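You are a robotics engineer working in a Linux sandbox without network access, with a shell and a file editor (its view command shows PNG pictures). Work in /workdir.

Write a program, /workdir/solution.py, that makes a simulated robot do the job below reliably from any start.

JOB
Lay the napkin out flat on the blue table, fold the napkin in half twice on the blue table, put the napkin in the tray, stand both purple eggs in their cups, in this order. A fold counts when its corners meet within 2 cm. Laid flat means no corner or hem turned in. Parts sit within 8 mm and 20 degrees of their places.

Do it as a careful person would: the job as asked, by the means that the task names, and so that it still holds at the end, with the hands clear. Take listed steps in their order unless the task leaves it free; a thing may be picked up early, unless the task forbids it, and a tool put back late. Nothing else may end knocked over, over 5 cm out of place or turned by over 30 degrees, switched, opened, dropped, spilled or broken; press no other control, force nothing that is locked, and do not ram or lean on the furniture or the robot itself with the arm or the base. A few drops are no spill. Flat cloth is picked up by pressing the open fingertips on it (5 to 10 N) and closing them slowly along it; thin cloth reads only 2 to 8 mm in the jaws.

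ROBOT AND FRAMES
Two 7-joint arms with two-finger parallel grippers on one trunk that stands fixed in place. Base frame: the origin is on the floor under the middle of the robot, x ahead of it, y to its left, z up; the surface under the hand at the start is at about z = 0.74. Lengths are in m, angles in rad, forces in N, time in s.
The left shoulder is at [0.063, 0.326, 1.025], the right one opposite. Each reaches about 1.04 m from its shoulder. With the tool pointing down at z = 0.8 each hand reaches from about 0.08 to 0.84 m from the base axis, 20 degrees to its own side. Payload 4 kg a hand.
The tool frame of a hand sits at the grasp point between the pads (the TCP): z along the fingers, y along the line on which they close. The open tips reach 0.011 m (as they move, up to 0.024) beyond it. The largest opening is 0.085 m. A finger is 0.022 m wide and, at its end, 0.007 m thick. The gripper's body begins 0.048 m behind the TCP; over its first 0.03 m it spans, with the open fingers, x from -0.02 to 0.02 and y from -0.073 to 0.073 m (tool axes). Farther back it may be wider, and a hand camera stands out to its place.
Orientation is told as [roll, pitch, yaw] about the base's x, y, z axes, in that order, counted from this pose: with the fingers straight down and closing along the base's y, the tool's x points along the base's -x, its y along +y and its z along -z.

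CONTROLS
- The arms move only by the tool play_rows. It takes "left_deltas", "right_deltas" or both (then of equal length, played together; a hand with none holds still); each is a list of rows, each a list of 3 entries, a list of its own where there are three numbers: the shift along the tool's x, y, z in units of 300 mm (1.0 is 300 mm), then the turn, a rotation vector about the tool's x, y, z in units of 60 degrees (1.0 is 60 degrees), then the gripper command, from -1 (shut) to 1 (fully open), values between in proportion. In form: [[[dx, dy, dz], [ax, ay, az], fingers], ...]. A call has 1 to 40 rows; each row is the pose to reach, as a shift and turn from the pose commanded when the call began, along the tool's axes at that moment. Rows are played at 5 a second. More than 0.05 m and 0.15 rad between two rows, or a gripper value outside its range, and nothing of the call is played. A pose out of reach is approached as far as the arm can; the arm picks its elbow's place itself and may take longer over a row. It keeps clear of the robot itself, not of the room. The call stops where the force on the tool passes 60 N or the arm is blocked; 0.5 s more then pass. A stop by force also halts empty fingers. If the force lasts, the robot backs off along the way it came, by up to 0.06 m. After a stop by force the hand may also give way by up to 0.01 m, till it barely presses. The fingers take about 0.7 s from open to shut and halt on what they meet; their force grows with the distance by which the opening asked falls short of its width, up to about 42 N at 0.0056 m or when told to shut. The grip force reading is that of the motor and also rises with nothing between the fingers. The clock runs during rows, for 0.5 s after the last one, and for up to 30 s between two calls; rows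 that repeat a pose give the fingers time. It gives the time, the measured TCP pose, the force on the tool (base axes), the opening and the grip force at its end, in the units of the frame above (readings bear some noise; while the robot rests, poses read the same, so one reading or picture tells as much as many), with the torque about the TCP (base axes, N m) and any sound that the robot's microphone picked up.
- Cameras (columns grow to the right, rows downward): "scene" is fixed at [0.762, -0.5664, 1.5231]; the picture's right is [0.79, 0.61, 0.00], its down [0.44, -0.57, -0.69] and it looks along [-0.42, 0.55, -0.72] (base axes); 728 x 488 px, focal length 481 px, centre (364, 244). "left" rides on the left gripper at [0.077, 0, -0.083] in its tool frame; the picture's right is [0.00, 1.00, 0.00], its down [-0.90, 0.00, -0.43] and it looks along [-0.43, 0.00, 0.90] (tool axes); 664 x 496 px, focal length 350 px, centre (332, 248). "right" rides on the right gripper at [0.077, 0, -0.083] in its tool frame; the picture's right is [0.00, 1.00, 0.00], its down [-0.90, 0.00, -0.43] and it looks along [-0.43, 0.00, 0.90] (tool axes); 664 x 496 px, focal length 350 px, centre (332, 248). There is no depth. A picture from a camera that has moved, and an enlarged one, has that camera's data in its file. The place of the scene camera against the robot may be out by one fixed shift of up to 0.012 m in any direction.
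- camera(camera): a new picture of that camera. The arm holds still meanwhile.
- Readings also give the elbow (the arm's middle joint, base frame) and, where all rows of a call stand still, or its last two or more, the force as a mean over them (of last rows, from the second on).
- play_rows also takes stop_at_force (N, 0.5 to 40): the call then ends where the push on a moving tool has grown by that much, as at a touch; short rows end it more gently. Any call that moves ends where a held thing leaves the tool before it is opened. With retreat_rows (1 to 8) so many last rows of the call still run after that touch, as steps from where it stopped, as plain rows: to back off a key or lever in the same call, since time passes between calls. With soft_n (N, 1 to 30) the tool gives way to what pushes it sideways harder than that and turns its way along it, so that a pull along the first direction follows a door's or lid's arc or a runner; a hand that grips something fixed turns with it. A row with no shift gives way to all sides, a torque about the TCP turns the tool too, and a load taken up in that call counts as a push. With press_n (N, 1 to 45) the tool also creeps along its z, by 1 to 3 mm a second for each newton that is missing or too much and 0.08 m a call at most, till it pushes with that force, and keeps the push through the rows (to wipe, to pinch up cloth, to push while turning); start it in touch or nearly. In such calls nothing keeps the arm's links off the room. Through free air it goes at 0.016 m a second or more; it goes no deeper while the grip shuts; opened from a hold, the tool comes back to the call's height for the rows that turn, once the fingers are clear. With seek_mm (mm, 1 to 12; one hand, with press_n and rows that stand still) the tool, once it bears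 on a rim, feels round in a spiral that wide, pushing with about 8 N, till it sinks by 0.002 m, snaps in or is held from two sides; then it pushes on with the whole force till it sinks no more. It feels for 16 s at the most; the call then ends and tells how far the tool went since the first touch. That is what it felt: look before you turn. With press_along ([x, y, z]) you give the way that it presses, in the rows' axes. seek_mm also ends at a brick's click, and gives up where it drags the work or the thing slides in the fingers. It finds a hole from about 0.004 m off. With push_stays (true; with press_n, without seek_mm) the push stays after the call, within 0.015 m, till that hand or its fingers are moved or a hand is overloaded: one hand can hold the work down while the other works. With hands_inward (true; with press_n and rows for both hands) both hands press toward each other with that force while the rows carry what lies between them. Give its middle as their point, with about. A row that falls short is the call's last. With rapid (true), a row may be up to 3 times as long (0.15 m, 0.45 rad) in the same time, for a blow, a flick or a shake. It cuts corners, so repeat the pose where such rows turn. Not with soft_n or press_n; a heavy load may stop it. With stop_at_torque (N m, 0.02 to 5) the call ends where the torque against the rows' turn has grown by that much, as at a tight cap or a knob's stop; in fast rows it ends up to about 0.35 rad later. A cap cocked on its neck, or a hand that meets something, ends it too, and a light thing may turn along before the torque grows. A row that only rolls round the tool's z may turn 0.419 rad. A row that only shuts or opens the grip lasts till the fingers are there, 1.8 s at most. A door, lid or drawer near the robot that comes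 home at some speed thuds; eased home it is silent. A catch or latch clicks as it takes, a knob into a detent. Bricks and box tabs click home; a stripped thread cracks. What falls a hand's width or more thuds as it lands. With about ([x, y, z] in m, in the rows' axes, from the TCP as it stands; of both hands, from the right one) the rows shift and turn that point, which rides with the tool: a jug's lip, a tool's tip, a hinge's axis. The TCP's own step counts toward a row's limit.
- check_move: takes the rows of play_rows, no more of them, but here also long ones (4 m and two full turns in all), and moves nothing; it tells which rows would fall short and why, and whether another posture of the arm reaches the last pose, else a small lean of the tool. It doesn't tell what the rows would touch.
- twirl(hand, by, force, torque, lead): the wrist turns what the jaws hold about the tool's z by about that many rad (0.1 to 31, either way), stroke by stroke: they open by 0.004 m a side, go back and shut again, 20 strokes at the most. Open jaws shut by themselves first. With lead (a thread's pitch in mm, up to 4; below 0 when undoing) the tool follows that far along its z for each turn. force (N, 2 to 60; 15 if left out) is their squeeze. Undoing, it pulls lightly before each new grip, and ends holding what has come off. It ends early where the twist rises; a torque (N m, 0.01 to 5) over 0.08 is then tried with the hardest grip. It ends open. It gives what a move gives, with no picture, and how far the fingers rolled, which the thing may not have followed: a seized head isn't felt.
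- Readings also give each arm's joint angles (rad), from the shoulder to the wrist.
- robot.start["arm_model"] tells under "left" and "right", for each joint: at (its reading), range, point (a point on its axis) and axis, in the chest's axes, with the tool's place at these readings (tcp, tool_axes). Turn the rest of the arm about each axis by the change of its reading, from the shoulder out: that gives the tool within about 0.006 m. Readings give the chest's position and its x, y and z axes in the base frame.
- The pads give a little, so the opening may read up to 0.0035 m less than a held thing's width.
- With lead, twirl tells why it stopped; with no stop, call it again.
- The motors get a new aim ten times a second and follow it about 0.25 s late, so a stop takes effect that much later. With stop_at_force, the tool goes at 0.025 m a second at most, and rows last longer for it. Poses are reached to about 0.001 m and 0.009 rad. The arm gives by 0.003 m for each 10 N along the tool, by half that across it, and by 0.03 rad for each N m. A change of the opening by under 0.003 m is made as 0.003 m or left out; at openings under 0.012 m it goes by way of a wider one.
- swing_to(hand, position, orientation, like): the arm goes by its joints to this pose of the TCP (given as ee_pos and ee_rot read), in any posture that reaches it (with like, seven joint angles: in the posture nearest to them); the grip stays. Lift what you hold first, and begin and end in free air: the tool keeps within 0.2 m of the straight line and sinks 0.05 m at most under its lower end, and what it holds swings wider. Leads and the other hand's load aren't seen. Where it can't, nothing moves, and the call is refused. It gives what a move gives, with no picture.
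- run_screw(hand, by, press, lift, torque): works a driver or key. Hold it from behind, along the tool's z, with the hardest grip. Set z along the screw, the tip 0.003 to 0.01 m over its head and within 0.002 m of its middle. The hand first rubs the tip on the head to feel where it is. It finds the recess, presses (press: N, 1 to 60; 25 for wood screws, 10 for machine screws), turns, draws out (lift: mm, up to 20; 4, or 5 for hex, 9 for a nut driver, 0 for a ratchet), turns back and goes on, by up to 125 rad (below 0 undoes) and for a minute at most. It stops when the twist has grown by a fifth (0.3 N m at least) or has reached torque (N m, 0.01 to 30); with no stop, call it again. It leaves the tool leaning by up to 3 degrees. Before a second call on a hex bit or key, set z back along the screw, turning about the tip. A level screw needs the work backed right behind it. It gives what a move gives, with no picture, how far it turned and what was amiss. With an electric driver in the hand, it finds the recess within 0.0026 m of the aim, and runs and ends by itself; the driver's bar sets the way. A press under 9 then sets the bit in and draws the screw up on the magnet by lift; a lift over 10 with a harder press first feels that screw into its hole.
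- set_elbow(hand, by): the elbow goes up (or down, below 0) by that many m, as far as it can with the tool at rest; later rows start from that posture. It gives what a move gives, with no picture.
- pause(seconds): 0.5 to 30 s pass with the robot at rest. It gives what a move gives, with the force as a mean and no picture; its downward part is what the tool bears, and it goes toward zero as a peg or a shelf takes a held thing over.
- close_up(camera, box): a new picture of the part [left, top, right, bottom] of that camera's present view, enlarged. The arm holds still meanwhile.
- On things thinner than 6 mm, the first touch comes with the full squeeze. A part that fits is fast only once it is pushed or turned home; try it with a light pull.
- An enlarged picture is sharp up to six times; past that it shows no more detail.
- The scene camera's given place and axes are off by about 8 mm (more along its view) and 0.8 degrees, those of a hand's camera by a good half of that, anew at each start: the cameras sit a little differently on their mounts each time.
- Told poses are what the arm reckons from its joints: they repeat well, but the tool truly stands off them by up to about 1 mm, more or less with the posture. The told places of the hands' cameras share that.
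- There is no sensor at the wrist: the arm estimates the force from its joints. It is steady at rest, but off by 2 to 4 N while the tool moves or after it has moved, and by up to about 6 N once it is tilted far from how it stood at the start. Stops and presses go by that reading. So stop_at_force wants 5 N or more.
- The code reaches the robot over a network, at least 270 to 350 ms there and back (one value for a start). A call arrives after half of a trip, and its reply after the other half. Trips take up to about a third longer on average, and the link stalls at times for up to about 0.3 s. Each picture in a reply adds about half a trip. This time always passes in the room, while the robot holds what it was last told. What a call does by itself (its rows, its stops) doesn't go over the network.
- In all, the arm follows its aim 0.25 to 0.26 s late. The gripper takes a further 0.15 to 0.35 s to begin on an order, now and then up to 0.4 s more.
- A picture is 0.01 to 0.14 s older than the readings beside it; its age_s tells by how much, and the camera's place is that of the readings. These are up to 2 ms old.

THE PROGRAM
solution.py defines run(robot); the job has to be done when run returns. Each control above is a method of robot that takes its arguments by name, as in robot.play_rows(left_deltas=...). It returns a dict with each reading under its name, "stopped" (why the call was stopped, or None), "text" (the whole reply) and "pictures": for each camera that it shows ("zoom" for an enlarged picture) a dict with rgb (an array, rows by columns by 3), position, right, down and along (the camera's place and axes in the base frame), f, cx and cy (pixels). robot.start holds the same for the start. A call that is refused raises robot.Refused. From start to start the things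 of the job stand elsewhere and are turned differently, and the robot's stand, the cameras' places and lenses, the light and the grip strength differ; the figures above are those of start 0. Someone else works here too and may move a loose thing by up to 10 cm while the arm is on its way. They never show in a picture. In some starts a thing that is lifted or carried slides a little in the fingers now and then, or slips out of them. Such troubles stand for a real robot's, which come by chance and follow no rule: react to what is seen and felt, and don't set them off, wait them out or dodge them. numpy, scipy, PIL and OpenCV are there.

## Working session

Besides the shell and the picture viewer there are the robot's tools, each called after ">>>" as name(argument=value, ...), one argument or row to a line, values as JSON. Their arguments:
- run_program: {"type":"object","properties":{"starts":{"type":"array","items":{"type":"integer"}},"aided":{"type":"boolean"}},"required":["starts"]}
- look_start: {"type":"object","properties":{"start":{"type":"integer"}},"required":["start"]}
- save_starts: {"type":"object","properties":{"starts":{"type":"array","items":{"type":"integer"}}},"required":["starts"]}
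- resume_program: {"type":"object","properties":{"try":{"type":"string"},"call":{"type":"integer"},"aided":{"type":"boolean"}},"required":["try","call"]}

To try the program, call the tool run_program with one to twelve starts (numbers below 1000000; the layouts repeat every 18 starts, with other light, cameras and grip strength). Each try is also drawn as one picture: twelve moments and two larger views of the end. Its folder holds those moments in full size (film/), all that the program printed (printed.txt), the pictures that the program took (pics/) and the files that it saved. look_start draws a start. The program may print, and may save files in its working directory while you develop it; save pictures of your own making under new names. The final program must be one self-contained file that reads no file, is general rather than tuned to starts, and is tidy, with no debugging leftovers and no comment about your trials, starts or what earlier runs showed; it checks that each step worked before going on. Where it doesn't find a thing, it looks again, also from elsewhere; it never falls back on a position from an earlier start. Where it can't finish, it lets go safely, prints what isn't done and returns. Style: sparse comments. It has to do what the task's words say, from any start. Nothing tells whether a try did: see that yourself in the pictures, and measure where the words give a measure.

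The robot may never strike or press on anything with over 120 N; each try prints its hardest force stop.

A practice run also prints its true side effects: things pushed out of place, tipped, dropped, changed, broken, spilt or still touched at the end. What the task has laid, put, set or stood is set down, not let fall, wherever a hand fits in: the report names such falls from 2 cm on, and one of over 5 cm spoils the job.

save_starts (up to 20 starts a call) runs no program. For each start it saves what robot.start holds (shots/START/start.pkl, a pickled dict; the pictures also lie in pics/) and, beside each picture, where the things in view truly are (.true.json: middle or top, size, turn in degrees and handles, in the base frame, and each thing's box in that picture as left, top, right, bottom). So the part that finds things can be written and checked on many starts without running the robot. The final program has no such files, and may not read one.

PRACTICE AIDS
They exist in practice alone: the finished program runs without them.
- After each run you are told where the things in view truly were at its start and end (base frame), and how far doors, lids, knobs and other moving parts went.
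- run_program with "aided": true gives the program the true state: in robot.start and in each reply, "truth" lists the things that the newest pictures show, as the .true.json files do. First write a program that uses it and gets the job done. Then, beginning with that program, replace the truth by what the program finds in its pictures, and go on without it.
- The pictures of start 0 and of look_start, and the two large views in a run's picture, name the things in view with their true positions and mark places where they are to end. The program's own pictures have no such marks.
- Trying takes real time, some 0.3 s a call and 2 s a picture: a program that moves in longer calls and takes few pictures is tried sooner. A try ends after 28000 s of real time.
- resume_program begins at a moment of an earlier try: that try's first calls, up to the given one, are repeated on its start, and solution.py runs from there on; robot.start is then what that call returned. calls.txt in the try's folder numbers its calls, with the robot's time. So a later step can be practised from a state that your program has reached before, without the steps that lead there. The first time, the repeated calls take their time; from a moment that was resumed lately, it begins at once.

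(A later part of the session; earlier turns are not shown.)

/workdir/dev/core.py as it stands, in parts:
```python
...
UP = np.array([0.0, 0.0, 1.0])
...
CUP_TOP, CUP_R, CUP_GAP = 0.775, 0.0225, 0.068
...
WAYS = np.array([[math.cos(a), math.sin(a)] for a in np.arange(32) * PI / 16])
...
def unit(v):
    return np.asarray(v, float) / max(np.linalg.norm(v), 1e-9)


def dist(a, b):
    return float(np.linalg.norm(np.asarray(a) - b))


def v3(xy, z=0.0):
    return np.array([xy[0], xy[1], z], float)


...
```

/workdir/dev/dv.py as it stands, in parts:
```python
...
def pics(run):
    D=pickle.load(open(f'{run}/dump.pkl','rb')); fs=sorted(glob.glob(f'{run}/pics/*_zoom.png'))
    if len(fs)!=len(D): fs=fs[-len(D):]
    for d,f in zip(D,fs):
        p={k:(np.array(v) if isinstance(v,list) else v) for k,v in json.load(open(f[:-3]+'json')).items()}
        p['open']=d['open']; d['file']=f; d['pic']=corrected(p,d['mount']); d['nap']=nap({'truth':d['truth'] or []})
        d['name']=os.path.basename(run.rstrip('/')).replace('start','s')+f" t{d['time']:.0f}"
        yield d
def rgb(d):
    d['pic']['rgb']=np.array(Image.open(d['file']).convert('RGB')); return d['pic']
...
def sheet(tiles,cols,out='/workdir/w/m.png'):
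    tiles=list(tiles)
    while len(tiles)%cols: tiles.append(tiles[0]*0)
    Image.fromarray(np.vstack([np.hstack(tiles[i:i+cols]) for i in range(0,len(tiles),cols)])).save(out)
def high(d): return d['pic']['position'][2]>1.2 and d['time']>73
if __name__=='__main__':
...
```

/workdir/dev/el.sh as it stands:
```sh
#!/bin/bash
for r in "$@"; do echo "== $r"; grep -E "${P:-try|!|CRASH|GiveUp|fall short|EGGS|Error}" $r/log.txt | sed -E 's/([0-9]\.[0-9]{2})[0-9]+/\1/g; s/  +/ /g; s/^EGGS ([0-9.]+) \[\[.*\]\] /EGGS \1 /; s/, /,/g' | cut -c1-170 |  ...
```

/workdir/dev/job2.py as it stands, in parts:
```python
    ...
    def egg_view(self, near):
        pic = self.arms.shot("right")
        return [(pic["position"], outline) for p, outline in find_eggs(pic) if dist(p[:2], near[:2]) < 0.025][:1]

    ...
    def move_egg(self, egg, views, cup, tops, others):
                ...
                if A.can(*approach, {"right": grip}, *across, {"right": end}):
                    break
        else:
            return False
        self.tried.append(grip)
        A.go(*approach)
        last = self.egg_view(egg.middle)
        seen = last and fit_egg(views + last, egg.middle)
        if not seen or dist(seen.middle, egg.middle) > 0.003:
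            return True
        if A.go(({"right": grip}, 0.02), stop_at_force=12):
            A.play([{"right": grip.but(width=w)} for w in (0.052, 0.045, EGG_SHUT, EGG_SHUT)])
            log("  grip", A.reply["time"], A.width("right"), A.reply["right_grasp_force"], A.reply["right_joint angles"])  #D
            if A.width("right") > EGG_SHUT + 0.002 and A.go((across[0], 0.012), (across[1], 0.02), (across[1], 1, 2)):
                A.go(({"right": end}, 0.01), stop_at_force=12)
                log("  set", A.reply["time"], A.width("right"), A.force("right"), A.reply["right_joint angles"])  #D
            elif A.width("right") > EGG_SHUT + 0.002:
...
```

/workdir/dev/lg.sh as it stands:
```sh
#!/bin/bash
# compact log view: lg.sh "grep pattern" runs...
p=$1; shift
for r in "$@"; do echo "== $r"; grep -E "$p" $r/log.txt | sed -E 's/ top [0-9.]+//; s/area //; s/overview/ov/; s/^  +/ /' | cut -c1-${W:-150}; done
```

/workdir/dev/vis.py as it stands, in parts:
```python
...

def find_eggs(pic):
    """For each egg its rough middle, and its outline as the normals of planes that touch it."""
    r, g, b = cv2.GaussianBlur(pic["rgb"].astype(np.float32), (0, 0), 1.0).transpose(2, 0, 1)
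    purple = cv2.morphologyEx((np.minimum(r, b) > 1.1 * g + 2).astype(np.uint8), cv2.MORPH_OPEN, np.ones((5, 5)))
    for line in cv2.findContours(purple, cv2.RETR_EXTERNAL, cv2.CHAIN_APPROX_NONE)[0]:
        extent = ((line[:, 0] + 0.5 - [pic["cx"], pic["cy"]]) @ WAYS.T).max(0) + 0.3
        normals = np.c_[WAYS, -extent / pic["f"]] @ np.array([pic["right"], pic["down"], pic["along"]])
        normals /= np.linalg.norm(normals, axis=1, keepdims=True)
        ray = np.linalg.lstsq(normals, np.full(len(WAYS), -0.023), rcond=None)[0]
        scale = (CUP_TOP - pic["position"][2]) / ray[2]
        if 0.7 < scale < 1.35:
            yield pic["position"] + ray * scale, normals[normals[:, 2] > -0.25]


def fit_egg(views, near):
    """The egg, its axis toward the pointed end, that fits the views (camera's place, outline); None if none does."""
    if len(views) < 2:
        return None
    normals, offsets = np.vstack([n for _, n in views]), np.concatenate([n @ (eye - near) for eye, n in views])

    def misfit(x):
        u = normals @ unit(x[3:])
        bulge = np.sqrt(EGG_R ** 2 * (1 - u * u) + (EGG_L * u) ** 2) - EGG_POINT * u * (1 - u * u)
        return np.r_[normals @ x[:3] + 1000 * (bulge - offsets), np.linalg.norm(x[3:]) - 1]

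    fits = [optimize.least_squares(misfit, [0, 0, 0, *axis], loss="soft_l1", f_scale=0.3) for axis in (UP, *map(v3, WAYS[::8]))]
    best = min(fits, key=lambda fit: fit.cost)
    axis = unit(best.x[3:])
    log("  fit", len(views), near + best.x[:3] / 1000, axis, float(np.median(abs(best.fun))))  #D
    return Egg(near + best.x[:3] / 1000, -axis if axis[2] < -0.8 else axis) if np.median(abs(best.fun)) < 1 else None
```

>>> run_program(
  starts=[1,3,5,7,9,11,13,15],
  aided=true,
)

```text
start 1: the program ran to its end; ended at 242 s after 113 calls; force stops 0; side effects: none; picture: runs/042_start1/film.png
truly, at the start (base frame, m): napkin middle [0.592, 0.152, 0.757], its own corners [[0.576, 0.114, 0.741], [0.488, 0.175, 0.751], [0.522, 0.257, 0.741], [0.732, 0.102, 0.741]], 31% lying open; blue table top [0.597, 0.248, 0.74], turned 90.0 degrees; breakfast tray top [0.452, -0.23, 0.745], turned -90.0 degrees; purple egg middle [0.346, -0.41, 0.761], turned 173.0 degrees; purple egg middle [0.666, -0.392, 0.761], turned 59.0 degrees; tray middle [0.452, -0.23, 0.75], turned -90.0 degrees; double egg cup middle [0.575, -0.23, 0.76], turned 90.0 degrees; drying stand middle [0.487, -0.415, 0.747], turned -180.0 degrees
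truly, at the end (base frame, m): napkin middle [0.592, 0.152, 0.757], its own corners [[0.576, 0.114, 0.741], [0.488, 0.175, 0.751], [0.522, 0.257, 0.741], [0.732, 0.102, 0.741]], 31% lying open; blue table top [0.597, 0.248, 0.74], turned 90.0 degrees; breakfast tray top [0.452, -0.23, 0.745], turned -90.0 degrees; purple egg middle [0.577, -0.197, 0.79], turned 118.0 degrees; purple egg middle [0.577, -0.264, 0.79], turned -81.0 degrees; double egg cup middle [0.576, -0.23, 0.76], turned 90.0 degrees; tray middle [0.452, -0.23, 0.75], turned -90.0 degrees; green iced cake middle [0.417, 0.45, 0.752], turned -175.0 degrees; pink cake box right side middle [0.45, 0.542, 0.741], turned to 0.0 degrees (shut 90.0, open 0.0); drying stand middle [0.487, -0.415, 0.747], turned -180.0 degrees; pink cake box right back ear middle [0.538, 0.542, 0.741], turned to 0.0 degrees (shut 90.0, open 0.0); pink cake box middle [0.45, 0.65, 0.741], turned -90.0 degrees; pink cake box back wall middle [0.538, 0.65, 0.741], turned to -0.0 degrees (shut 90.0, open 0.0); pink cake box right lid wing middle [0.624, 0.552, 0.741], turned to 0.0 degrees (shut 90.0, open 0.0); pink cake box lid middle [0.621, 0.65, 0.741], turned to -0.0 degrees (shut 90.0, open 0.0); pink cake box left side middle [0.45, 0.758, 0.741], turned to 0.0 degrees (shut 90.0, open 0.0)
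truly, parts that move: pink cake box right side turns from 90 (shut) to 0 (open) degrees: 0 at the start, 0 to 0 on the way, 0 at the end; pink cake box right back ear turns from 90 (shut) to 0 (open) degrees: 0 at the start, 0 to 0 on the way, 0 at the end; pink cake box right front ear turns from 90 (shut) to 0 (open) degrees: -0 at the start, -0 to -0 on the way, -0 at the end; pink cake box front wall turns from 90 (shut) to 0 (open) degrees: -0 at the start, -0 to -0 on the way, -0 at the end; pink cake box wall top turns from 90 (shut) to 0 (open) degrees: -0 at the start, -0 to -0 on the way, -0 at the end; pink cake box inner wall turns from 90 (shut) to 0 (open) degrees: 0 at the start, 0 to 0 on the way, 0 at the end; pink cake box back wall turns from 90 (shut) to 0 (open) degrees: -0 at the start, -0 to -0 on the way, -0 at the end; pink cake box right lid wing turns from 90 (shut) to 0 (open) degrees: 0 at the start, 0 to 0 on the way, 0 at the end

start 3: the program ran to its end; ended at 218 s after 101 calls; force stops 0; side effects: none; picture: runs/042_start3/film.png
truly, at the start (base frame, m): napkin middle [0.646, 0.212, 0.756], its own corners [[0.609, 0.199, 0.741], [0.552, 0.261, 0.751], [0.631, 0.321, 0.741], [0.769, 0.108, 0.742]], 32% lying open; blue table top [0.697, 0.348, 0.74], turned 90.0 degrees; breakfast tray top [0.552, -0.13, 0.745], turned -90.0 degrees; purple egg middle [0.442, -0.31, 0.761], turned -150.0 degrees; purple egg middle [0.77, -0.296, 0.761], turned 133.0 degrees; tray middle [0.552, -0.13, 0.75], turned -90.0 degrees; green iced cake middle [0.517, 0.55, 0.752], turned -175.0 degrees; drying stand middle [0.587, -0.315, 0.747], turned -180.0 degrees; double egg cup middle [0.675, -0.13, 0.76], turned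 90.0 degrees; pink cake box right side middle [0.55, 0.642, 0.741], turned to 0.0 degrees (shut 90.0, open 0.0); pink cake box right front ear middle [0.46, 0.642, 0.741], turned to -0.0 degrees (shut 90.0, open 0.0); pink cake box right back ear middle [0.638, 0.642, 0.741], turned to 0.0 degrees (shut 90.0, open 0.0); pink cake box right lid wing middle [0.724, 0.652, 0.741], turned to 0.0 degrees (shut 90.0, open 0.0)
truly, at the end (base frame, m): napkin middle [0.646, 0.212, 0.756], its own corners [[0.609, 0.199, 0.741], [0.552, 0.261, 0.751], [0.631, 0.321, 0.741], [0.769, 0.108, 0.742]], 32% lying open; blue table top [0.697, 0.348, 0.74], turned 90.0 degrees; breakfast tray top [0.552, -0.13, 0.745], turned -90.0 degrees; purple egg middle [0.674, -0.096, 0.79], turned 139.0 degrees; purple egg middle [0.675, -0.164, 0.79], turned -102.0 degrees; double egg cup middle [0.675, -0.13, 0.76], turned 90.0 degrees; tray middle [0.552, -0.13, 0.75], turned -90.0 degrees; pink cake box right front ear middle [0.46, 0.642, 0.741], turned to -0.0 degrees (shut 90.0, open 0.0); green iced cake middle [0.517, 0.55, 0.752], turned -175.0 degrees; drying stand middle [0.587, -0.315, 0.747], turned -180.0 degrees; pink cake box right side middle [0.55, 0.642, 0.741], turned to 0.0 degrees (shut 90.0, open 0.0); pink cake box inner wall middle [0.413, 0.75, 0.741], turned to 0.0 degrees (shut 90.0, open 0.0); pink cake box wall top middle [0.437, 0.75, 0.741], turned to -0.0 degrees (shut 90.0, open 0.0); pink cake box front wall middle [0.462, 0.75, 0.741], turned to -0.0 degrees (shut 90.0, open 0.0); pink cake box middle [0.55, 0.75, 0.741], turned -90.0 degrees; pink cake box right back ear middle [0.638, 0.642, 0.741], turned to 0.0 degrees (shut 90.0, open 0.0)
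truly, parts that move: pink cake box right side turns from 90 (shut) to 0 (open) degrees: 0 at the start, 0 to 0 on the way, 0 at the end; pink cake box right front ear turns from 90 (shut) to 0 (open) degrees: -0 at the start, -0 to -0 on the way, -0 at the end; pink cake box right back ear turns from 90 (shut) to 0 (open) degrees: 0 at the start, 0 to 0 on the way, 0 at the end; pink cake box right lid wing turns from 90 (shut) to 0 (open) degrees: 0 at the start, 0 to 0 on the way, 0 at the end; pink cake box inner wall turns from 90 (shut) to 0 (open) degrees: 0 at the start, 0 to 0 on the way, 0 at the end; pink cake box wall top turns from 90 (shut) to 0 (open) degrees: -0 at the start, -0 to -0 on the way, -0 at the end; pink cake box front wall turns from 90 (shut) to 0 (open) degrees: -0 at the start, -0 to -0 on the way, -0 at the end; pink cake box back wall turns from 90 (shut) to 0 (open) degrees: -0 at the start, -0 to -0 on the way, -0 at the end

start 5: the program ran to its end; ended at 166 s after 83 calls; force stops 0; side effects: none; picture: runs/042_start5/film.png
truly, at the start (base frame, m): napkin middle [0.564, 0.33, 0.757], its own corners [[0.537, 0.293, 0.741], [0.465, 0.333, 0.766], [0.503, 0.449, 0.741], [0.707, 0.273, 0.741]], 32% lying open; blue table top [0.597, 0.348, 0.74], turned 90.0 degrees; breakfast tray top [0.452, -0.13, 0.745], turned -90.0 degrees; purple egg middle [0.4, -0.347, 0.761], turned -173.0 degrees; purple egg middle [0.607, -0.322, 0.775], turned 83.0 degrees; tray middle [0.452, -0.13, 0.75], turned -90.0 degrees; double egg cup middle [0.575, -0.13, 0.76], turned 90.0 degrees; drying stand middle [0.573, -0.318, 0.747], turned 173.0 degrees; green iced cake middle [0.417, 0.55, 0.752], turned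 -175.0 degrees
truly, at the end (base frame, m): napkin middle [0.564, 0.33, 0.757], its own corners [[0.537, 0.293, 0.741], [0.465, 0.333, 0.766], [0.503, 0.449, 0.741], [0.707, 0.273, 0.741]], 32% lying open; blue table top [0.597, 0.348, 0.74], turned 90.0 degrees; breakfast tray top [0.452, -0.13, 0.745], turned -90.0 degrees; purple egg middle [0.575, -0.098, 0.79], turned -87.0 degrees; purple egg middle [0.577, -0.166, 0.79], turned 91.0 degrees; double egg cup middle [0.575, -0.133, 0.76], turned 90.0 degrees; tray middle [0.452, -0.13, 0.75], turned -90.0 degrees; drying stand middle [0.573, -0.318, 0.747], turned 173.0 degrees; green iced cake middle [0.417, 0.55, 0.752], turned -175.0 degrees; pink cake box right side middle [0.45, 0.642, 0.741], turned to 0.0 degrees (shut 90.0, open 0.0); pink cake box right front ear middle [0.36, 0.642, 0.741], turned to -0.0 degrees (shut 90.0, open 0.0); pink cake box right back ear middle [0.538, 0.642, 0.741], turned to 0.0 degrees (shut 90.0, open 0.0); pink cake box middle [0.45, 0.75, 0.741], turned -90.0 degrees; pink cake box front wall middle [0.362, 0.75, 0.741], turned to -0.0 degrees (shut 90.0, open 0.0); pink cake box wall top middle [0.337, 0.75, 0.741], turned to -0.0 degrees (shut 90.0, open 0.0); pink cake box inner wall middle [0.313, 0.75, 0.741], turned to 0.0 degrees (shut 90.0, open 0.0)
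truly, parts that move: pink cake box right side turns from 90 (shut) to 0 (open) degrees: 0 at the start, 0 to 0 on the way, 0 at the end; pink cake box right front ear turns from 90 (shut) to 0 (open) degrees: -0 at the start, -0 to -0 on the way, -0 at the end; pink cake box right back ear turns from 90 (shut) to 0 (open) degrees: 0 at the start, 0 to 0 on the way, 0 at the end; pink cake box front wall turns from 90 (shut) to 0 (open) degrees: -0 at the start, -0 to -0 on the way, -0 at the end; pink cake box wall top turns from 90 (shut) to 0 (open) degrees: -0 at the start, -0 to -0 on the way, -0 at the end; pink cake box inner wall turns from 90 (shut) to 0 (open) degrees: 0 at the start, 0 to 0 on the way, 0 at the end; pink cake box back wall turns from 90 (shut) to 0 (open) degrees: -0 at the start, -0 to -0 on the way, -0 at the end; pink cake box right lid wing turns from 90 (shut) to 0 (open) degrees: 0 at the start, 0 to 0 on the way, 0 at the end

start 7: the program ran to its end; ended at 232 s after 115 calls; force stops 0; side effects: none; picture: runs/042_start7/film.png
truly, at the start (base frame, m): napkin middle [0.612, 0.094, 0.756], its own corners [[0.587, 0.067, 0.741], [0.505, 0.114, 0.745], [0.572, 0.199, 0.743], [0.76, 0.044, 0.741]], 32% lying open; blue table top [0.647, 0.248, 0.74], turned 90.0 degrees; breakfast tray top [0.502, -0.23, 0.745], turned -90.0 degrees; purple egg middle [0.47, -0.421, 0.761], turned -141.0 degrees; purple egg middle [0.656, -0.428, 0.775], turned 85.0 degrees; tray middle [0.502, -0.23, 0.75], turned -90.0 degrees; double egg cup middle [0.625, -0.23, 0.76], turned 90.0 degrees; drying stand middle [0.622, -0.425, 0.747], turned 175.0 degrees
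truly, at the end (base frame, m): napkin middle [0.612, 0.094, 0.756], its own corners [[0.587, 0.067, 0.741], [0.505, 0.114, 0.745], [0.572, 0.199, 0.743], [0.76, 0.044, 0.741]], 32% lying open; blue table top [0.647, 0.248, 0.74], turned 90.0 degrees; breakfast tray top [0.502, -0.23, 0.745], turned -90.0 degrees; purple egg middle [0.626, -0.196, 0.79], turned 135.0 degrees; purple egg middle [0.624, -0.264, 0.79], turned 80.0 degrees; double egg cup middle [0.625, -0.23, 0.76], turned 90.0 degrees; tray middle [0.502, -0.23, 0.75], turned -90.0 degrees; green iced cake middle [0.467, 0.45, 0.752], turned -175.0 degrees; pink cake box right front ear middle [0.41, 0.542, 0.741], turned to -0.0 degrees (shut 90.0, open 0.0); pink cake box right side middle [0.5, 0.542, 0.741], turned to 0.0 degrees (shut 90.0, open 0.0); drying stand middle [0.621, -0.426, 0.747], turned 174.0 degrees; pink cake box front wall middle [0.412, 0.65, 0.741], turned to -0.0 degrees (shut 90.0, open 0.0); pink cake box wall top middle [0.387, 0.65, 0.741], turned to -0.0 degrees (shut 90.0, open 0.0); pink cake box inner wall middle [0.362, 0.65, 0.741], turned to 0.0 degrees (shut 90.0, open 0.0); pink cake box right back ear middle [0.588, 0.542, 0.741], turned to 0.0 degrees (shut 90.0, open 0.0); pink cake box middle [0.5, 0.65, 0.741], turned -90.0 degrees
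truly, parts that move: pink cake box right front ear turns from 90 (shut) to 0 (open) degrees: -0 at the start, -0 to -0 on the way, -0 at the end; pink cake box right side turns from 90 (shut) to 0 (open) degrees: 0 at the start, 0 to 0 on the way, 0 at the end; pink cake box right back ear turns from 90 (shut) to 0 (open) degrees: 0 at the start, 0 to 0 on the way, 0 at the end; pink cake box front wall turns from 90 (shut) to 0 (open) degrees: -0 at the start, -0 to -0 on the way, -0 at the end; pink cake box wall top turns from 90 (shut) to 0 (open) degrees: -0 at the start, -0 to -0 on the way, -0 at the end; pink cake box inner wall turns from 90 (shut) to 0 (open) degrees: 0 at the start, 0 to 0 on the way, 0 at the end; pink cake box back wall turns from 90 (shut) to 0 (open) degrees: -0 at the start, -0 to -0 on the way, -0 at the end; pink cake box right lid wing turns from 90 (shut) to 0 (open) degrees: 0 at the start, 0 to 0 on the way, 0 at the end

start 9: the program ran to its end; ended at 217 s after 100 calls; force stops 0; side effects: none; picture: runs/042_start9/film.png
truly, at the start (base frame, m): napkin middle [0.484, 0.236, 0.755], its own corners [[0.448, 0.221, 0.741], [0.393, 0.289, 0.745], [0.506, 0.329, 0.741], [0.594, 0.114, 0.741]], 32% lying open; blue table top [0.547, 0.398, 0.74], turned 90.0 degrees; breakfast tray top [0.402, -0.08, 0.745], turned -90.0 degrees; purple egg middle [0.264, -0.277, 0.761], turned 26.0 degrees; purple egg middle [0.595, -0.292, 0.761], turned 42.0 degrees; double egg cup middle [0.525, -0.08, 0.76], turned 90.0 degrees; tray middle [0.402, -0.08, 0.75], turned -90.0 degrees; drying stand middle [0.437, -0.265, 0.747], turned -180.0 degrees; green iced cake middle [0.367, 0.6, 0.752], turned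 -175.0 degrees
truly, at the end (base frame, m): napkin middle [0.484, 0.236, 0.755], its own corners [[0.448, 0.221, 0.741], [0.393, 0.289, 0.745], [0.506, 0.329, 0.741], [0.594, 0.114, 0.741]], 32% lying open; blue table top [0.547, 0.398, 0.74], turned 90.0 degrees; breakfast tray top [0.402, -0.08, 0.745], turned -90.0 degrees; purple egg middle [0.526, -0.048, 0.79], turned 133.0 degrees; purple egg middle [0.526, -0.116, 0.79], turned -64.0 degrees; double egg cup middle [0.525, -0.081, 0.76], turned 90.0 degrees; tray middle [0.402, -0.08, 0.75], turned -90.0 degrees; green iced cake middle [0.367, 0.6, 0.752], turned -175.0 degrees; pink cake box right side middle [0.4, 0.692, 0.741], turned to 0.0 degrees (shut 90.0, open 0.0); pink cake box right back ear middle [0.488, 0.692, 0.741], turned to 0.0 degrees (shut 90.0, open 0.0); drying stand middle [0.437, -0.265, 0.747], turned -180.0 degrees; pink cake box right front ear middle [0.31, 0.692, 0.741], turned to -0.0 degrees (shut 90.0, open 0.0); pink cake box middle [0.4, 0.8, 0.741], turned -90.0 degrees; pink cake box right lid wing middle [0.574, 0.702, 0.741], turned to 0.0 degrees (shut 90.0, open 0.0); pink cake box back wall middle [0.489, 0.8, 0.741], turned to -0.0 degrees (shut 90.0, open 0.0); pink cake box front wall middle [0.312, 0.8, 0.741], turned to -0.0 degrees (shut 90.0, open 0.0)
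truly, parts that move: pink cake box right side turns from 90 (shut) to 0 (open) degrees: 0 at the start, 0 to 0 on the way, 0 at the end; pink cake box right back ear turns from 90 (shut) to 0 (open) degrees: 0 at the start, 0 to 0 on the way, 0 at the end; pink cake box right front ear turns from 90 (shut) to 0 (open) degrees: -0 at the start, -0 to -0 on the way, -0 at the end; pink cake box right lid wing turns from 90 (shut) to 0 (open) degrees: 0 at the start, 0 to 0 on the way, 0 at the end; pink cake box back wall turns from 90 (shut) to 0 (open) degrees: -0 at the start, -0 to -0 on the way, -0 at the end; pink cake box front wall turns from 90 (shut) to 0 (open) degrees: -0 at the start, -0 to -0 on the way, -0 at the end; pink cake box lid turns from 90 (shut) to 0 (open) degrees: -0 at the start, -0 to -0 on the way, -0 at the end; pink cake box left side turns from 90 (shut) to 0 (open) degrees: 0 at the start, 0 to 0 on the way, 0 at the end

start 11: the program ran to its end; ended at 242 s after 120 calls; force stops 0; side effects: none; picture: runs/042_start11/film.png
truly, at the start (base frame, m): napkin middle [0.651, 0.239, 0.758], its own corners [[0.611, 0.213, 0.74], [0.546, 0.241, 0.747], [0.625, 0.327, 0.741], [0.813, 0.186, 0.741]], 35% lying open; breakfast tray top [0.502, -0.18, 0.745], turned -90.0 degrees; purple egg middle [0.714, -0.316, 0.761], turned 108.0 degrees; purple egg middle [0.354, -0.361, 0.761], turned -4.0 degrees; tray middle [0.502, -0.18, 0.75], turned -90.0 degrees; double egg cup middle [0.625, -0.18, 0.76], turned 90.0 degrees; drying stand middle [0.537, -0.365, 0.747], turned -180.0 degrees; green iced cake middle [0.467, 0.5, 0.752], turned -175.0 degrees
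truly, at the end (base frame, m): napkin middle [0.651, 0.239, 0.758], its own corners [[0.611, 0.213, 0.74], [0.546, 0.241, 0.747], [0.625, 0.327, 0.741], [0.813, 0.186, 0.741]], 35% lying open; breakfast tray top [0.502, -0.18, 0.745], turned -90.0 degrees; purple egg middle [0.625, -0.214, 0.79], turned -91.0 degrees; purple egg middle [0.626, -0.147, 0.79], turned 127.0 degrees; double egg cup middle [0.625, -0.18, 0.76], turned 90.0 degrees; tray middle [0.502, -0.18, 0.75], turned -90.0 degrees; green iced cake middle [0.467, 0.5, 0.752], turned -175.0 degrees; pink cake box right front ear middle [0.41, 0.592, 0.741], turned to -0.0 degrees (shut 90.0, open 0.0); pink cake box right side middle [0.5, 0.592, 0.741], turned to 0.0 degrees (shut 90.0, open 0.0); drying stand middle [0.537, -0.365, 0.747], turned -180.0 degrees; pink cake box right back ear middle [0.588, 0.592, 0.741], turned to 0.0 degrees (shut 90.0, open 0.0); pink cake box middle [0.5, 0.7, 0.741], turned -90.0 degrees; pink cake box back wall middle [0.588, 0.7, 0.741], turned to -0.0 degrees (shut 90.0, open 0.0); pink cake box right lid wing middle [0.674, 0.602, 0.741], turned to 0.0 degrees (shut 90.0, open 0.0); pink cake box lid middle [0.671, 0.7, 0.741], turned to -0.0 degrees (shut 90.0, open 0.0)
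truly, parts that move: pink cake box right front ear turns from 90 (shut) to 0 (open) degrees: -0 at the start, -0 to -0 on the way, -0 at the end; pink cake box right side turns from 90 (shut) to 0 (open) degrees: 0 at the start, 0 to 0 on the way, 0 at the end; pink cake box right back ear turns from 90 (shut) to 0 (open) degrees: 0 at the start, 0 to 0 on the way, 0 at the end; pink cake box back wall turns from 90 (shut) to 0 (open) degrees: -0 at the start, -0 to -0 on the way, -0 at the end; pink cake box right lid wing turns from 90 (shut) to 0 (open) degrees: 0 at the start, 0 to 0 on the way, 0 at the end; pink cake box lid turns from 90 (shut) to 0 (open) degrees: -0 at the start, -0 to -0 on the way, -0 at the end

start 13: the program ran to its end; ended at 271 s after 141 calls; force stops 0; side effects: none; picture: runs/042_start13/film.png
truly, at the start (base frame, m): napkin middle [0.632, 0.196, 0.759], its own corners [[0.617, 0.162, 0.74], [0.539, 0.171, 0.757], [0.574, 0.299, 0.741], [0.743, 0.216, 0.741]], 29% lying open; blue table top [0.647, 0.298, 0.74], turned 90.0 degrees; breakfast tray top [0.502, -0.18, 0.745], turned -90.0 degrees; purple egg middle [0.402, -0.371, 0.761], turned -127.0 degrees; purple egg middle [0.586, -0.406, 0.775], turned 89.0 degrees; tray middle [0.502, -0.18, 0.75], turned -90.0 degrees; double egg cup middle [0.625, -0.18, 0.76], turned 90.0 degrees; drying stand middle [0.552, -0.405, 0.747], turned 179.0 degrees; green iced cake middle [0.467, 0.5, 0.752], turned -175.0 degrees
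truly, at the end (base frame, m): napkin middle [0.632, 0.196, 0.759], its own corners [[0.617, 0.162, 0.74], [0.539, 0.171, 0.757], [0.574, 0.299, 0.741], [0.743, 0.216, 0.741]], 29% lying open; blue table top [0.647, 0.298, 0.74], turned 90.0 degrees; breakfast tray top [0.502, -0.18, 0.745], turned -90.0 degrees; purple egg middle [0.625, -0.147, 0.79], turned -76.0 degrees; purple egg middle [0.626, -0.215, 0.79], turned 104.0 degrees; double egg cup middle [0.625, -0.18, 0.76], turned 90.0 degrees; tray middle [0.502, -0.18, 0.75], turned -90.0 degrees; green iced cake middle [0.467, 0.5, 0.752], turned -175.0 degrees; pink cake box right front ear middle [0.41, 0.592, 0.741], turned to -0.0 degrees (shut 90.0, open 0.0); pink cake box right side middle [0.5, 0.592, 0.741], turned to 0.0 degrees (shut 90.0, open 0.0); pink cake box front wall middle [0.412, 0.7, 0.741], turned to -0.0 degrees (shut 90.0, open 0.0); drying stand middle [0.552, -0.406, 0.747], turned 178.0 degrees; pink cake box right back ear middle [0.588, 0.592, 0.741], turned to 0.0 degrees (shut 90.0, open 0.0); pink cake box middle [0.5, 0.7, 0.741], turned -90.0 degrees; pink cake box back wall middle [0.589, 0.7, 0.741], turned to -0.0 degrees (shut 90.0, open 0.0); pink cake box right lid wing middle [0.674, 0.602, 0.741], turned to 0.0 degrees (shut 90.0, open 0.0)
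truly, parts that move: pink cake box right front ear turns from 90 (shut) to 0 (open) degrees: -0 at the start, -0 to -0 on the way, -0 at the end; pink cake box right side turns from 90 (shut) to 0 (open) degrees: 0 at the start, 0 to 0 on the way, 0 at the end; pink cake box front wall turns from 90 (shut) to 0 (open) degrees: -0 at the start, -0 to -0 on the way, -0 at the end; pink cake box right back ear turns from 90 (shut) to 0 (open) degrees: 0 at the start, 0 to 0 on the way, 0 at the end; pink cake box back wall turns from 90 (shut) to 0 (open) degrees: -0 at the start, -0 to -0 on the way, -0 at the end; pink cake box right lid wing turns from 90 (shut) to 0 (open) degrees: 0 at the start, 0 to 0 on the way, 0 at the end; pink cake box lid turns from 90 (shut) to 0 (open) degrees: -0 at the start, -0 to -0 on the way, -0 at the end

start 15: the program ran to its end; ended at 233 s after 117 calls; force stops 0; side effects: none; picture: runs/042_start15/film.png
truly, at the start (base frame, m): napkin middle [0.662, 0.328, 0.759], its own corners [[0.63, 0.313, 0.741], [0.563, 0.351, 0.741], [0.654, 0.423, 0.741], [0.798, 0.253, 0.741]], 28% lying open; blue table top [0.697, 0.398, 0.74], turned 90.0 degrees; breakfast tray top [0.552, -0.08, 0.745], turned -90.0 degrees; purple egg middle [0.423, -0.273, 0.761], turned 0.0 degrees; purple egg middle [0.777, -0.271, 0.761], turned 17.0 degrees; tray middle [0.552, -0.08, 0.75], turned -90.0 degrees; green iced cake middle [0.517, 0.6, 0.752], turned -175.0 degrees; double egg cup middle [0.675, -0.08, 0.76], turned 90.0 degrees; drying stand middle [0.587, -0.265, 0.747], turned -180.0 degrees; pink cake box right front ear middle [0.46, 0.692, 0.741], turned to -0.0 degrees (shut 90.0, open 0.0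); pink cake box right side middle [0.55, 0.692, 0.741], turned to 0.0 degrees (shut 90.0, open 0.0)
truly, at the end (base frame, m): napkin middle [0.662, 0.328, 0.759], its own corners [[0.63, 0.313, 0.741], [0.563, 0.351, 0.741], [0.654, 0.423, 0.741], [0.798, 0.253, 0.741]], 28% lying open; breakfast tray top [0.552, -0.08, 0.745], turned -90.0 degrees; purple egg middle [0.675, -0.047, 0.79], turned 130.0 degrees; purple egg middle [0.676, -0.114, 0.79], turned -84.0 degrees; double egg cup middle [0.675, -0.08, 0.76], turned 90.0 degrees; tray middle [0.552, -0.08, 0.75], turned -90.0 degrees; pink cake box right front ear middle [0.46, 0.692, 0.741], turned to -0.0 degrees (shut 90.0, open 0.0); green iced cake middle [0.517, 0.6, 0.752], turned -175.0 degrees; drying stand middle [0.587, -0.265, 0.747], turned -180.0 degrees; pink cake box right side middle [0.55, 0.692, 0.741], turned to 0.0 degrees (shut 90.0, open 0.0); pink cake box inner wall middle [0.413, 0.8, 0.741], turned to 0.0 degrees (shut 90.0, open 0.0); pink cake box wall top middle [0.437, 0.8, 0.741], turned to -0.0 degrees (shut 90.0, open 0.0); pink cake box front wall middle [0.462, 0.8, 0.741], turned to -0.0 degrees (shut 90.0, open 0.0); pink cake box middle [0.55, 0.8, 0.741], turned -90.0 degrees; pink cake box right back ear middle [0.638, 0.692, 0.741], turned to 0.0 degrees (shut 90.0, open 0.0); pink cake box left front ear middle [0.46, 0.908, 0.741], turned to -0.0 degrees (shut 90.0, open 0.0)
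truly, parts that move: pink cake box right front ear turns from 90 (shut) to 0 (open) degrees: -0 at the start, -0 to -0 on the way, -0 at the end; pink cake box right side turns from 90 (shut) to 0 (open) degrees: 0 at the start, 0 to 0 on the way, 0 at the end; pink cake box inner wall turns from 90 (shut) to 0 (open) degrees: 0 at the start, 0 to 0 on the way, 0 at the end; pink cake box wall top turns from 90 (shut) to 0 (open) degrees: -0 at the start, -0 to -0 on the way, -0 at the end; pink cake box front wall turns from 90 (shut) to 0 (open) degrees: -0 at the start, -0 to -0 on the way, -0 at the end; pink cake box right back ear turns from 90 (shut) to 0 (open) degrees: 0 at the start, 0 to 0 on the way, 0 at the end; pink cake box back wall turns from 90 (shut) to 0 (open) degrees: -0 at the start, -0 to -0 on the way, -0 at the end; pink cake box left side turns from 90 (shut) to 0 (open) degrees: 0 at the start, 0 to 0 on the way, 0 at the end
```

```bash
cd /workdir/dev; P="EGGS|CRASH|GiveUp|!" ./el.sh ../runs/042_start*
```

```text
== ../runs/042_start1
EGGS 23.8 [None,None] [([0.34,-0.41,0.76],173.0,90),([0.66,-0.39,0.76],59.0,90)]
EGGS 66.2 [0,None] [([0.57,-0.2,0.78],123.0,66),([0.66,-0.39,0.76],59.0,90)]
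EGGS 109.5 [0,None] [([0.57,-0.19,0.79],118.0,0),([0.66,-0.39,0.76],59.0,90)]
EGGS 160.5 [1,0] [([0.57,-0.19,0.79],118.0,0),([0.57,-0.26,0.78],-90.0,46)]
EGGS 183.8 [1,0] [([0.57,-0.19,0.79],118.0,0),([0.57,-0.26,0.78],-90.0,46)]
EGGS 223.5 [0,1] [([0.57,-0.19,0.79],118.0,0),([0.57,-0.26,0.79],-81.0,0)]
== ../runs/042_start11
EGGS 25.7 [None,None] [([0.71,-0.31,0.76],108.0,90),([0.35,-0.36,0.76],-4.0,90)]
EGGS 48.7 [None,None] [([0.71,-0.31,0.76],108.0,90),([0.35,-0.36,0.76],-4.0,90)]
EGGS 70.3 [None,None] [([0.71,-0.31,0.76],108.0,90),([0.35,-0.36,0.76],-4.0,90)]
EGGS 91.6 [None,None] [([0.71,-0.31,0.76],108.0,90),([0.35,-0.36,0.76],-4.0,90)]
EGGS 134.8 [0,None] [([0.71,-0.31,0.76],108.0,90),([0.62,-0.14,0.78],180.0,48)]
EGGS 173.0 [0,None] [([0.71,-0.31,0.76],108.0,90),([0.62,-0.14,0.79],127.0,2)]
EGGS 224.0 [1,0] [([0.62,-0.21,0.79],-91.0,0),([0.62,-0.14,0.79],127.0,2)]
== ../runs/042_start13
EGGS 25.1 [None,None] [([0.40,-0.37,0.76],-127.0,90),([0.58,-0.40,0.77],89.0,0)]
EGGS 50.2 [None,None] [([0.40,-0.37,0.76],-127.0,90),([0.58,-0.40,0.77],89.0,0)]
EGGS 75.0 [None,None] [([0.40,-0.37,0.76],-127.0,90),([0.58,-0.40,0.77],89.0,0)]
EGGS 121.1 [None,0] [([0.62,-0.14,0.78],-109.0,50),([0.58,-0.40,0.77],89.0,0)]
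EGGS 147.7 [None,0] [([0.62,-0.14,0.78],-109.0,50),([0.58,-0.40,0.77],89.0,0)]
EGGS 169.0 [None,0] [([0.62,-0.14,0.78],-109.0,50),([0.58,-0.40,0.77],89.0,0)]
EGGS 207.3 [None,0] [([0.62,-0.14,0.79],-76.0,0),([0.58,-0.40,0.77],89.0,0)]
EGGS 254.3 [0,1] [([0.62,-0.14,0.79],-76.0,0),([0.62,-0.21,0.79],104.0,3)]
== ../runs/042_start15
EGGS 22.6 [None,None] [([0.42,-0.27,0.76],0.0,90),([0.77,-0.27,0.76],17.0,90)]
 ! 37.9 right hand out of reach,approached as far as the arm can: row 4 (row 4: joint 6 at its end (1 is at the shoulder); short by 0.01 m and 0.0 rad)
EGGS 45.1 [None,None] [([0.42,-0.27,0.76],0.0,90),([0.77,-0.27,0.76],17.0,90)]
EGGS 85.8 [0,None] [([0.67,-0.04,0.78],173.0,47),([0.77,-0.27,0.76],17.0,90)]
EGGS 122.0 [0,None] [([0.67,-0.04,0.79],130.0,0),([0.77,-0.27,0.76],17.0,90)]
EGGS 171.4 [1,0] [([0.67,-0.04,0.79],130.0,0),([0.67,-0.11,0.78],-78.0,61)]
EGGS 215.1 [1,0] [([0.67,-0.04,0.79],130.0,0),([0.67,-0.11,0.79],-84.0,0)]
== ../runs/042_start3
EGGS 24.8 [None,None] [([0.44,-0.31,0.76],-150.0,90),([0.77,-0.29,0.76],133.0,90)]
EGGS 69.9 [0,None] [([0.67,-0.09,0.78],130.0,61),([0.77,-0.29,0.76],133.0,90)]
EGGS 109.5 [0,None] [([0.67,-0.09,0.79],131.0,11),([0.77,-0.29,0.76],133.0,90)]
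EGGS 147.7 [0,None] [([0.67,-0.09,0.79],139.0,3),([0.77,-0.29,0.76],133.0,90)]
EGGS 200.2 [1,0] [([0.67,-0.09,0.79],139.0,3),([0.67,-0.16,0.79],-102.0,0)]
== ../runs/042_start5
EGGS 22.9 [None,None] [([0.4,-0.34,0.76],-173.0,90),([0.60,-0.32,0.77],83.0,0)]
EGGS 63.4 [0,None] [([0.57,-0.09,0.78],-84.0,59),([0.60,-0.32,0.77],83.0,0)]
EGGS 106.0 [0,None] [([0.57,-0.09,0.79],-87.0,0),([0.60,-0.32,0.77],83.0,0)]
EGGS 150.8 [0,1] [([0.57,-0.09,0.79],-87.0,0),([0.57,-0.16,0.79],91.0,0)]
== ../runs/042_start7
EGGS 24.1 [None,None] [([0.47,-0.42,0.76],-141.0,90),([0.65,-0.42,0.77],85.0,0)]
EGGS 51.7 [None,None] [([0.47,-0.42,0.76],-141.0,90),([0.65,-0.42,0.77],85.0,0)]
EGGS 91.7 [0,None] [([0.62,-0.19,0.78],113.0,47),([0.65,-0.42,0.77],85.0,0)]
EGGS 128.6 [0,None] [([0.62,-0.19,0.79],135.0,0),([0.65,-0.42,0.77],85.0,0)]
EGGS 177.5 [1,0] [([0.62,-0.19,0.79],135.0,0),([0.62,-0.26,0.79],81.0,12)]
EGGS 215.8 [1,0] [([0.62,-0.19,0.79],135.0,0),([0.62,-0.26,0.79],80.0,0)]
== ../runs/042_start9
EGGS 26.5 [None,None] [([0.26,-0.27,0.76],26.0,90),([0.59,-0.29,0.76],42.0,90)]
EGGS 72.0 [0,None] [([0.52,-0.04,0.78],-160.0,45),([0.59,-0.29,0.76],42.0,90)]
EGGS 111.0 [0,None] [([0.52,-0.04,0.79],133.0,0),([0.59,-0.29,0.76],42.0,90)]
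EGGS 159.6 [1,0] [([0.52,-0.04,0.79],133.0,0),([0.52,-0.11,0.78],-62.0,49)]
EGGS 200.4 [1,0] [([0.52,-0.04,0.79],133.0,0),([0.52,-0.11,0.79],-64.0,0)]
```

```bash
cd /workdir/dev; P="fit|try|grip" N=14 ./el.sh ../runs/042_start1[13]; python - <<'E'
from dv import *
T=[]
for r in ('11','13'):
    for d in pics('../runs/042_start'+r):
        if d['pic']['position'][2]<0.975 and len(T)<12 and d['time']<170:
            im=rgb(d)['rgb']; im=cv2.resize(im,(332,248)); cv2.putText(im,d['name']+f" {d['pic']['position'][2]:.3f}",(2,11),0,0.4,(255,255,255),1); T.append(im)
sheet(T,4)
E
```

```text
== ../runs/042_start11
 fit 3 [0.35,-0.36,0.76] [0.99,-0.07,0.03] 0.14
 try 5.52 [0.34,-0.36,0.75] 3.07 [0.74,-0.05] [0.62,-0.15,0.78] 2.15 [-0.43,0.65] 0.80
 fit 3 [0.35,-0.36,0.76] [0.99,-0.07,0.04] 0.18
 try 5.14 [0.34,-0.36,0.75] 2.98 [0.75,0.09] [0.62,-0.15,0.78] 2.15 [-0.43,0.65] 0.80
 fit 3 [0.35,-0.36,0.76] [0.99,-0.07,0.02] 0.14
 try 5.05 [0.34,-0.36,0.75] 3.15 [0.74,-0.20] [0.62,-0.15,0.78] 2.15 [-0.43,0.65] 0.80
 fit 3 [0.35,-0.36,0.76] [0.99,-0.06,0.04] 0.15
 try 4.89 [0.35,-0.36,0.75] 3.07 [0.47,-0.03] [0.62,-0.14,0.78] 3.14 [-0.24,0.0] 0.80
 fit 4 [0.35,-0.36,0.76] [0.99,-0.06,0.06] 0.12
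 grip 112.8 0.04 20.5 [-0.18,0.77,-0.12,1.86,0.11,0.98,-0.08]
 fit 3 [0.62,-0.14,0.78] [0.77,-0.02,0.63] 0.12
 try 5.98 [0.62,-0.14,0.78] 3.11 [0.09,-0.00] [0.62,-0.15,0.78] 2.15 [-0.43,0.65] 0.80
 fit 4 [0.62,-0.14,0.78] [0.76,-0.02,0.63] 0.12
 grip 153.8 0.04 20.3 [0.24,0.98,-0.12,1.06,0.08,1.18,-0.37]
== ../runs/042_start13
 fit 3 [0.40,-0.37,0.76] [-0.59,-0.80,-0.01] 0.11
 try 4.84 [0.40,-0.36,0.75] 0.92 [-0.48,-0.64] [0.62,-0.14,0.78] 4.71 [-0.0,-0.78] 0.80
 fit 3 [0.40,-0.37,0.76] [-0.59,-0.80,0.02] 0.13
 try 4.35 [0.40,-0.36,0.75] 0.84 [-0.33,-0.70] [0.62,-0.14,0.78] 4.71 [-0.0,-0.78] 0.80
 fit 3 [0.40,-0.37,0.76] [-0.60,-0.79,0.02] 0.11
 try 4.01 [0.40,-0.36,0.75] 0.92 [-0.29,-0.39] [0.62,-0.14,0.78] 4.31 [-0.09,-0.22] 0.80
 fit 4 [0.40,-0.37,0.76] [-0.59,-0.80,-0.00] 0.18
 grip 96.7 0.04 10.5 [-1.06,0.78,-0.66,2.33,-0.42,0.11,-1.22]
 fit 3 [0.62,-0.14,0.78] [0.18,0.72,-0.65] 0.36
 try 3.64 [0.62,-0.14,0.77] 4.55 [-0.07,0.47] [0.62,-0.13,0.78] 4.71 [-0.0,-0.78] 0.80
 fit 4 [0.62,-0.14,0.78] [0.29,0.70,0.64] 0.14
 fit 3 [0.62,-0.14,0.78] [0.20,0.72,-0.66] 0.44
 try 2.62 [0.62,-0.14,0.77] 4.53 [-0.06,0.48] [0.62,-0.13,0.78] 4.71 [-0.0,-0.78] 0.80
 fit 4 [0.62,-0.14,0.78] [0.30,0.69,0.64] 0.16
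```

View /workdir/w/m.png

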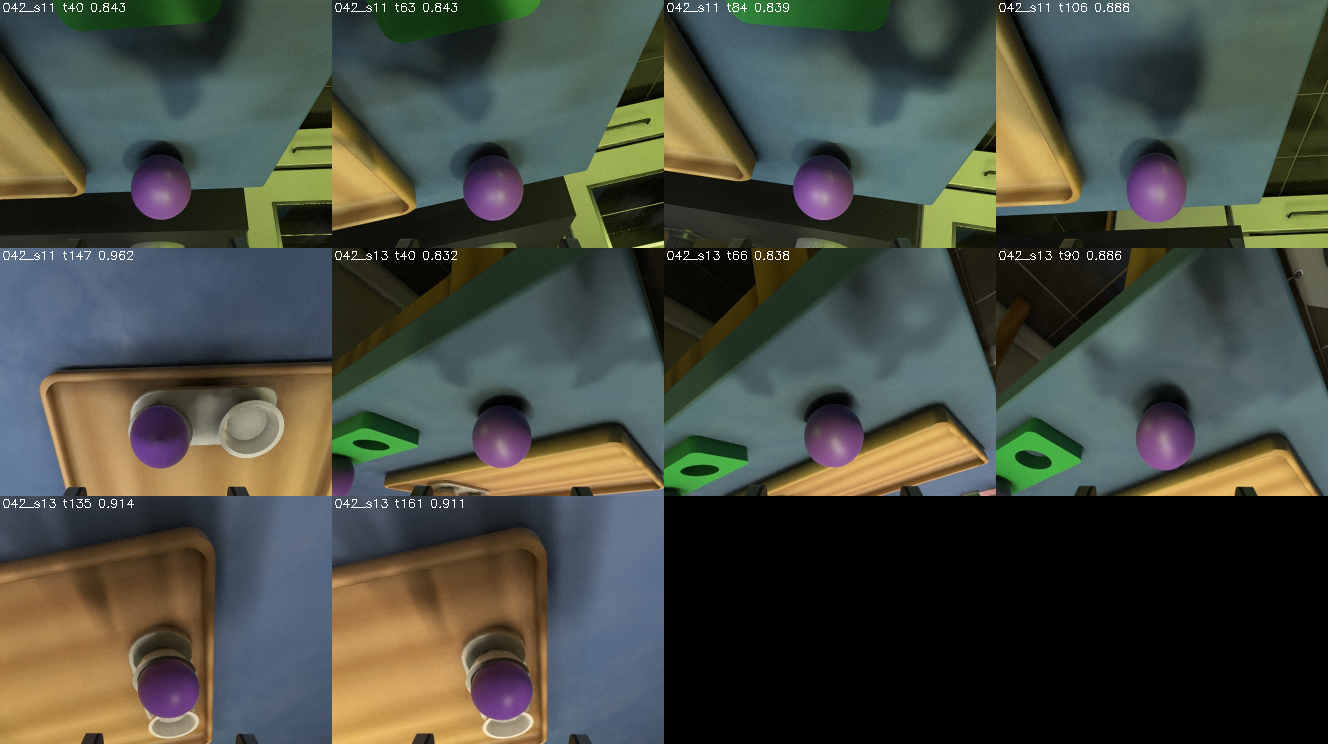

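```bash
cd /workdir/dev; python - <<'E'
s=open('vis.py').read()
s=s.replace('''def find_eggs(pic):
    """For each egg its rough middle, and''','''def find_eggs(pic, z=CUP_TOP):
    """For each egg its rough middle, taken to be that high, and''')
s=s.replace('scale = (CUP_TOP - pic["position"][2]) / ray[2]','scale = (z - pic["position"][2]) / ray[2]')
s=s.replace('''for axis in (UP, *map(v3, WAYS[::8]))]
    best = min(fits, key=lambda fit: fit.cost)''','''
            for axis in (UP, *map(v3, WAYS[::8]), *(unit(v3(way, 1)) for way in WAYS[4::8]))]
    best = min(fits, key=lambda fit: (fit.x[5] < -0.4, fit.cost))''').replace("f_scale=0.3) \n","f_scale=0.3)\n")
s=s.replace("-axis if axis[2] < -0.8 else axis)","axis)")
open('vis.py','w').write(s)
s=open('job2.py').read()
s=s.replace("for p, outline in find_eggs(pic) if dist(p[:2], near[:2]) < 0.025]","for p, outline in find_eggs(pic, near[2]) if dist(p, near) < 0.025]")
s=s.replace("dist(seen.middle, egg.middle) > 0.003:","dist(seen.middle, egg.middle) > 0.003 or seen.axis @ egg.axis < 0.95:")
open('job2.py','w').write(s)
E
python dv.py 5 0.45 300 "high(d) or d['pic']['position'][2]>1.2" ../runs/037_start3 ../runs/037_start4; W=140 ./lg.sh "CYCLE|overview" ../runs/037_start3 ../runs/037_start4
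```

```text
== ../runs/037_start3
ov 19.5 0.32 [184, 85, 100, 254] z [1, 11, 1, 2] 0.325  c3k1:0.97(1,-1) c2k0:0.84(0,-1)
CYCLE w1 0.271 [0.6605, 0.3131] C [0.7547, 0.1326] D
ov 51.6 0.36 [281, 105, 34, 303] z [1, 1, 2, 2] 0.355 CUT c3k1:0.76(1,0)
ov 54.4 0.36 [281, 105, 34, 303] z [1, 1, 2, 2] 0.360 CUT c3k1:0.74(1,0)
CYCLE w1 0.229 [0.4983, 0.1775] - [0.7272, 0.0847] S
ov 87.9 0.38 [320, 119, 163, 316] z [1, 1, 1, 1] 0.393  c2k0:0.98(0,0) c1k1:0.91(58,84) c3k1:0.16(3,-3)
CYCLE w-1 0.289 [0.6862, 0.436] C [0.5234, 0.3247] C
ov 122.7 0.53 [220, 122, 296, 338] z [4, 6, 3, 1] 0.539  c3k1:0.92(2,0) c2k1:0.25(1,-5)
CYCLE w1 0.24 [0.6964, 0.2016] C [0.4874, 0.0836] -
ov 156.5 0.93 [338, 307, 301, 298] z [2, 1, 1, 8] 0.947  c0k2:0.97(-1,1) c2k1:0.81(5,-14) c3k2:0.01(-4,2)
CYCLE w-1 0.2789 [0.4034, 0.3934] - [0.3988, 0.1096] -
ov 194.3 0.94 [339, 319, 315, 335] z [1, 0, 1, 4] 0.960  c2k0:0.77(1,-1) c3k1:0.60(-1,-1) c0k1:0.51(-1,6)
CYCLE w1 0.289 [0.7486, 0.3406] - [0.7315, 0.046] -
ov 228.1 0.95 [340, 336, 326, 330] z [2, 5, 1, 6] 0.967  c0k2:0.93(-2,2) c2k1:0.48(0,-4) c3k2:0.26(-3,1) c1k1:0.17(1,-3)
CYCLE w-1 0.2844 [0.4055, 0.415] - [0.402, 0.1256] -
ov 263.3 0.96 [341, 325, 319, 346] z [3, 1, 1, 4] 0.982  c2k0:0.90(1,-3) c0k1:0.59(-1,3) c3k2:0.33(-2,0)
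CYCLE w1 0.289 [0.7513, 0.3524] - [0.739, 0.0565] -
ov 298.4 0.95 [325, 333, 325, 335] z [1, 8, 1, 1] 0.976  c0k2:0.87(-1,2) c2k0:0.54(0,-3) c1k1:0.10(-1,-2)
CYCLE w-1 0.289 [0.4065, 0.4224] - [0.4051, 0.127] -
== ../runs/037_start4
ov 19.7 0.34 [191, 78, 131, 244] z [0, 5, 2, 3] 0.341  c3k1:0.95(1,1) c2k0:-0.12(0,-4)
CYCLE w1 0.207 [0.5599, 0.3239] - [0.7312, 0.1869] S
ov 55.3 0.72 [316, 259, 257, 254] z [2, 6, 13, 1] 0.734  c0k2:0.94(-2,0) c1k1:0.88(2,41) c3k0:0.82(9,0)
CYCLE w-1 0.271 [0.3847, 0.2815] S [0.3613, 0.0117] C
ov 89.5 0.87 [345, 271, 330, 338] z [12, 3, 7, 6] 0.885  c0k2:0.86(-5,-1) c3k1:0.78(6,0) c2k0:0.59(3,3)
CYCLE w1 0.2803 [0.6784, 0.3304] - [0.7082, 0.0467] -
ov 122.9 0.93 [341, 276, 287, 339] z [12, 7, 11, 1] 0.940  c2k0:0.89(3,2) c0k2:0.86(-4,-1) c3k1:0.22(0,-6)
CYCLE w-1 0.2672 [0.3845, 0.2436] - [0.373, -0.0283] -
ov 158.6 0.94 [332, 299, 297, 331] z [9, 17, 14, 1] 0.963  c2k0:0.96(4,3) c0k2:0.42(-6,-1)
CYCLE w1 0.289 [0.6795, 0.3289] - [0.6848, 0.0278] -
ov 193.2 0.91 [307, 331, 326, 339] z [5, 23, 16, 1] 0.926  c2k0:0.82(4,2) c0k2:0.69(-4,-2) c3k2:0.64(3,-9)
CYCLE w-1 0.2888 [0.3606, 0.2577] - [0.3739, -0.0358] -
ov 227.8 0.91 [328, 322, 337, 344] z [1, 19, 16, 1] 0.926  c0k1:0.97(-8,1) c2k0:0.88(4,3) c1k1:0.73(-5,6) c3k1:0.50(-1,-6)
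CYCLE w1 0.289 [0.69, 0.3136] - [0.705, 0.0162] -
ov 261.1 0.91 [284, 343, 334, 332] z [1, 16, 11, 1] 0.922  c0k1:0.94(-13,0) c1k1:0.88(-4,5) c2k0:0.41(2,2)
CYCLE w-1 0.289 [0.3591, 0.2556] C [0.3833, -0.0302] C
ov 294.8 0.92 [340, 329, 307, 338] z [4, 10, 13, 1] 0.942  c0k2:0.89(-4,-2) c1k1:0.79(-4,4) c3k2:0.62(-2,-8) c2k0:0.47(3,3)
CYCLE w1 0.289 [0.6507, 0.327] - [0.6796, 0.027] -
```

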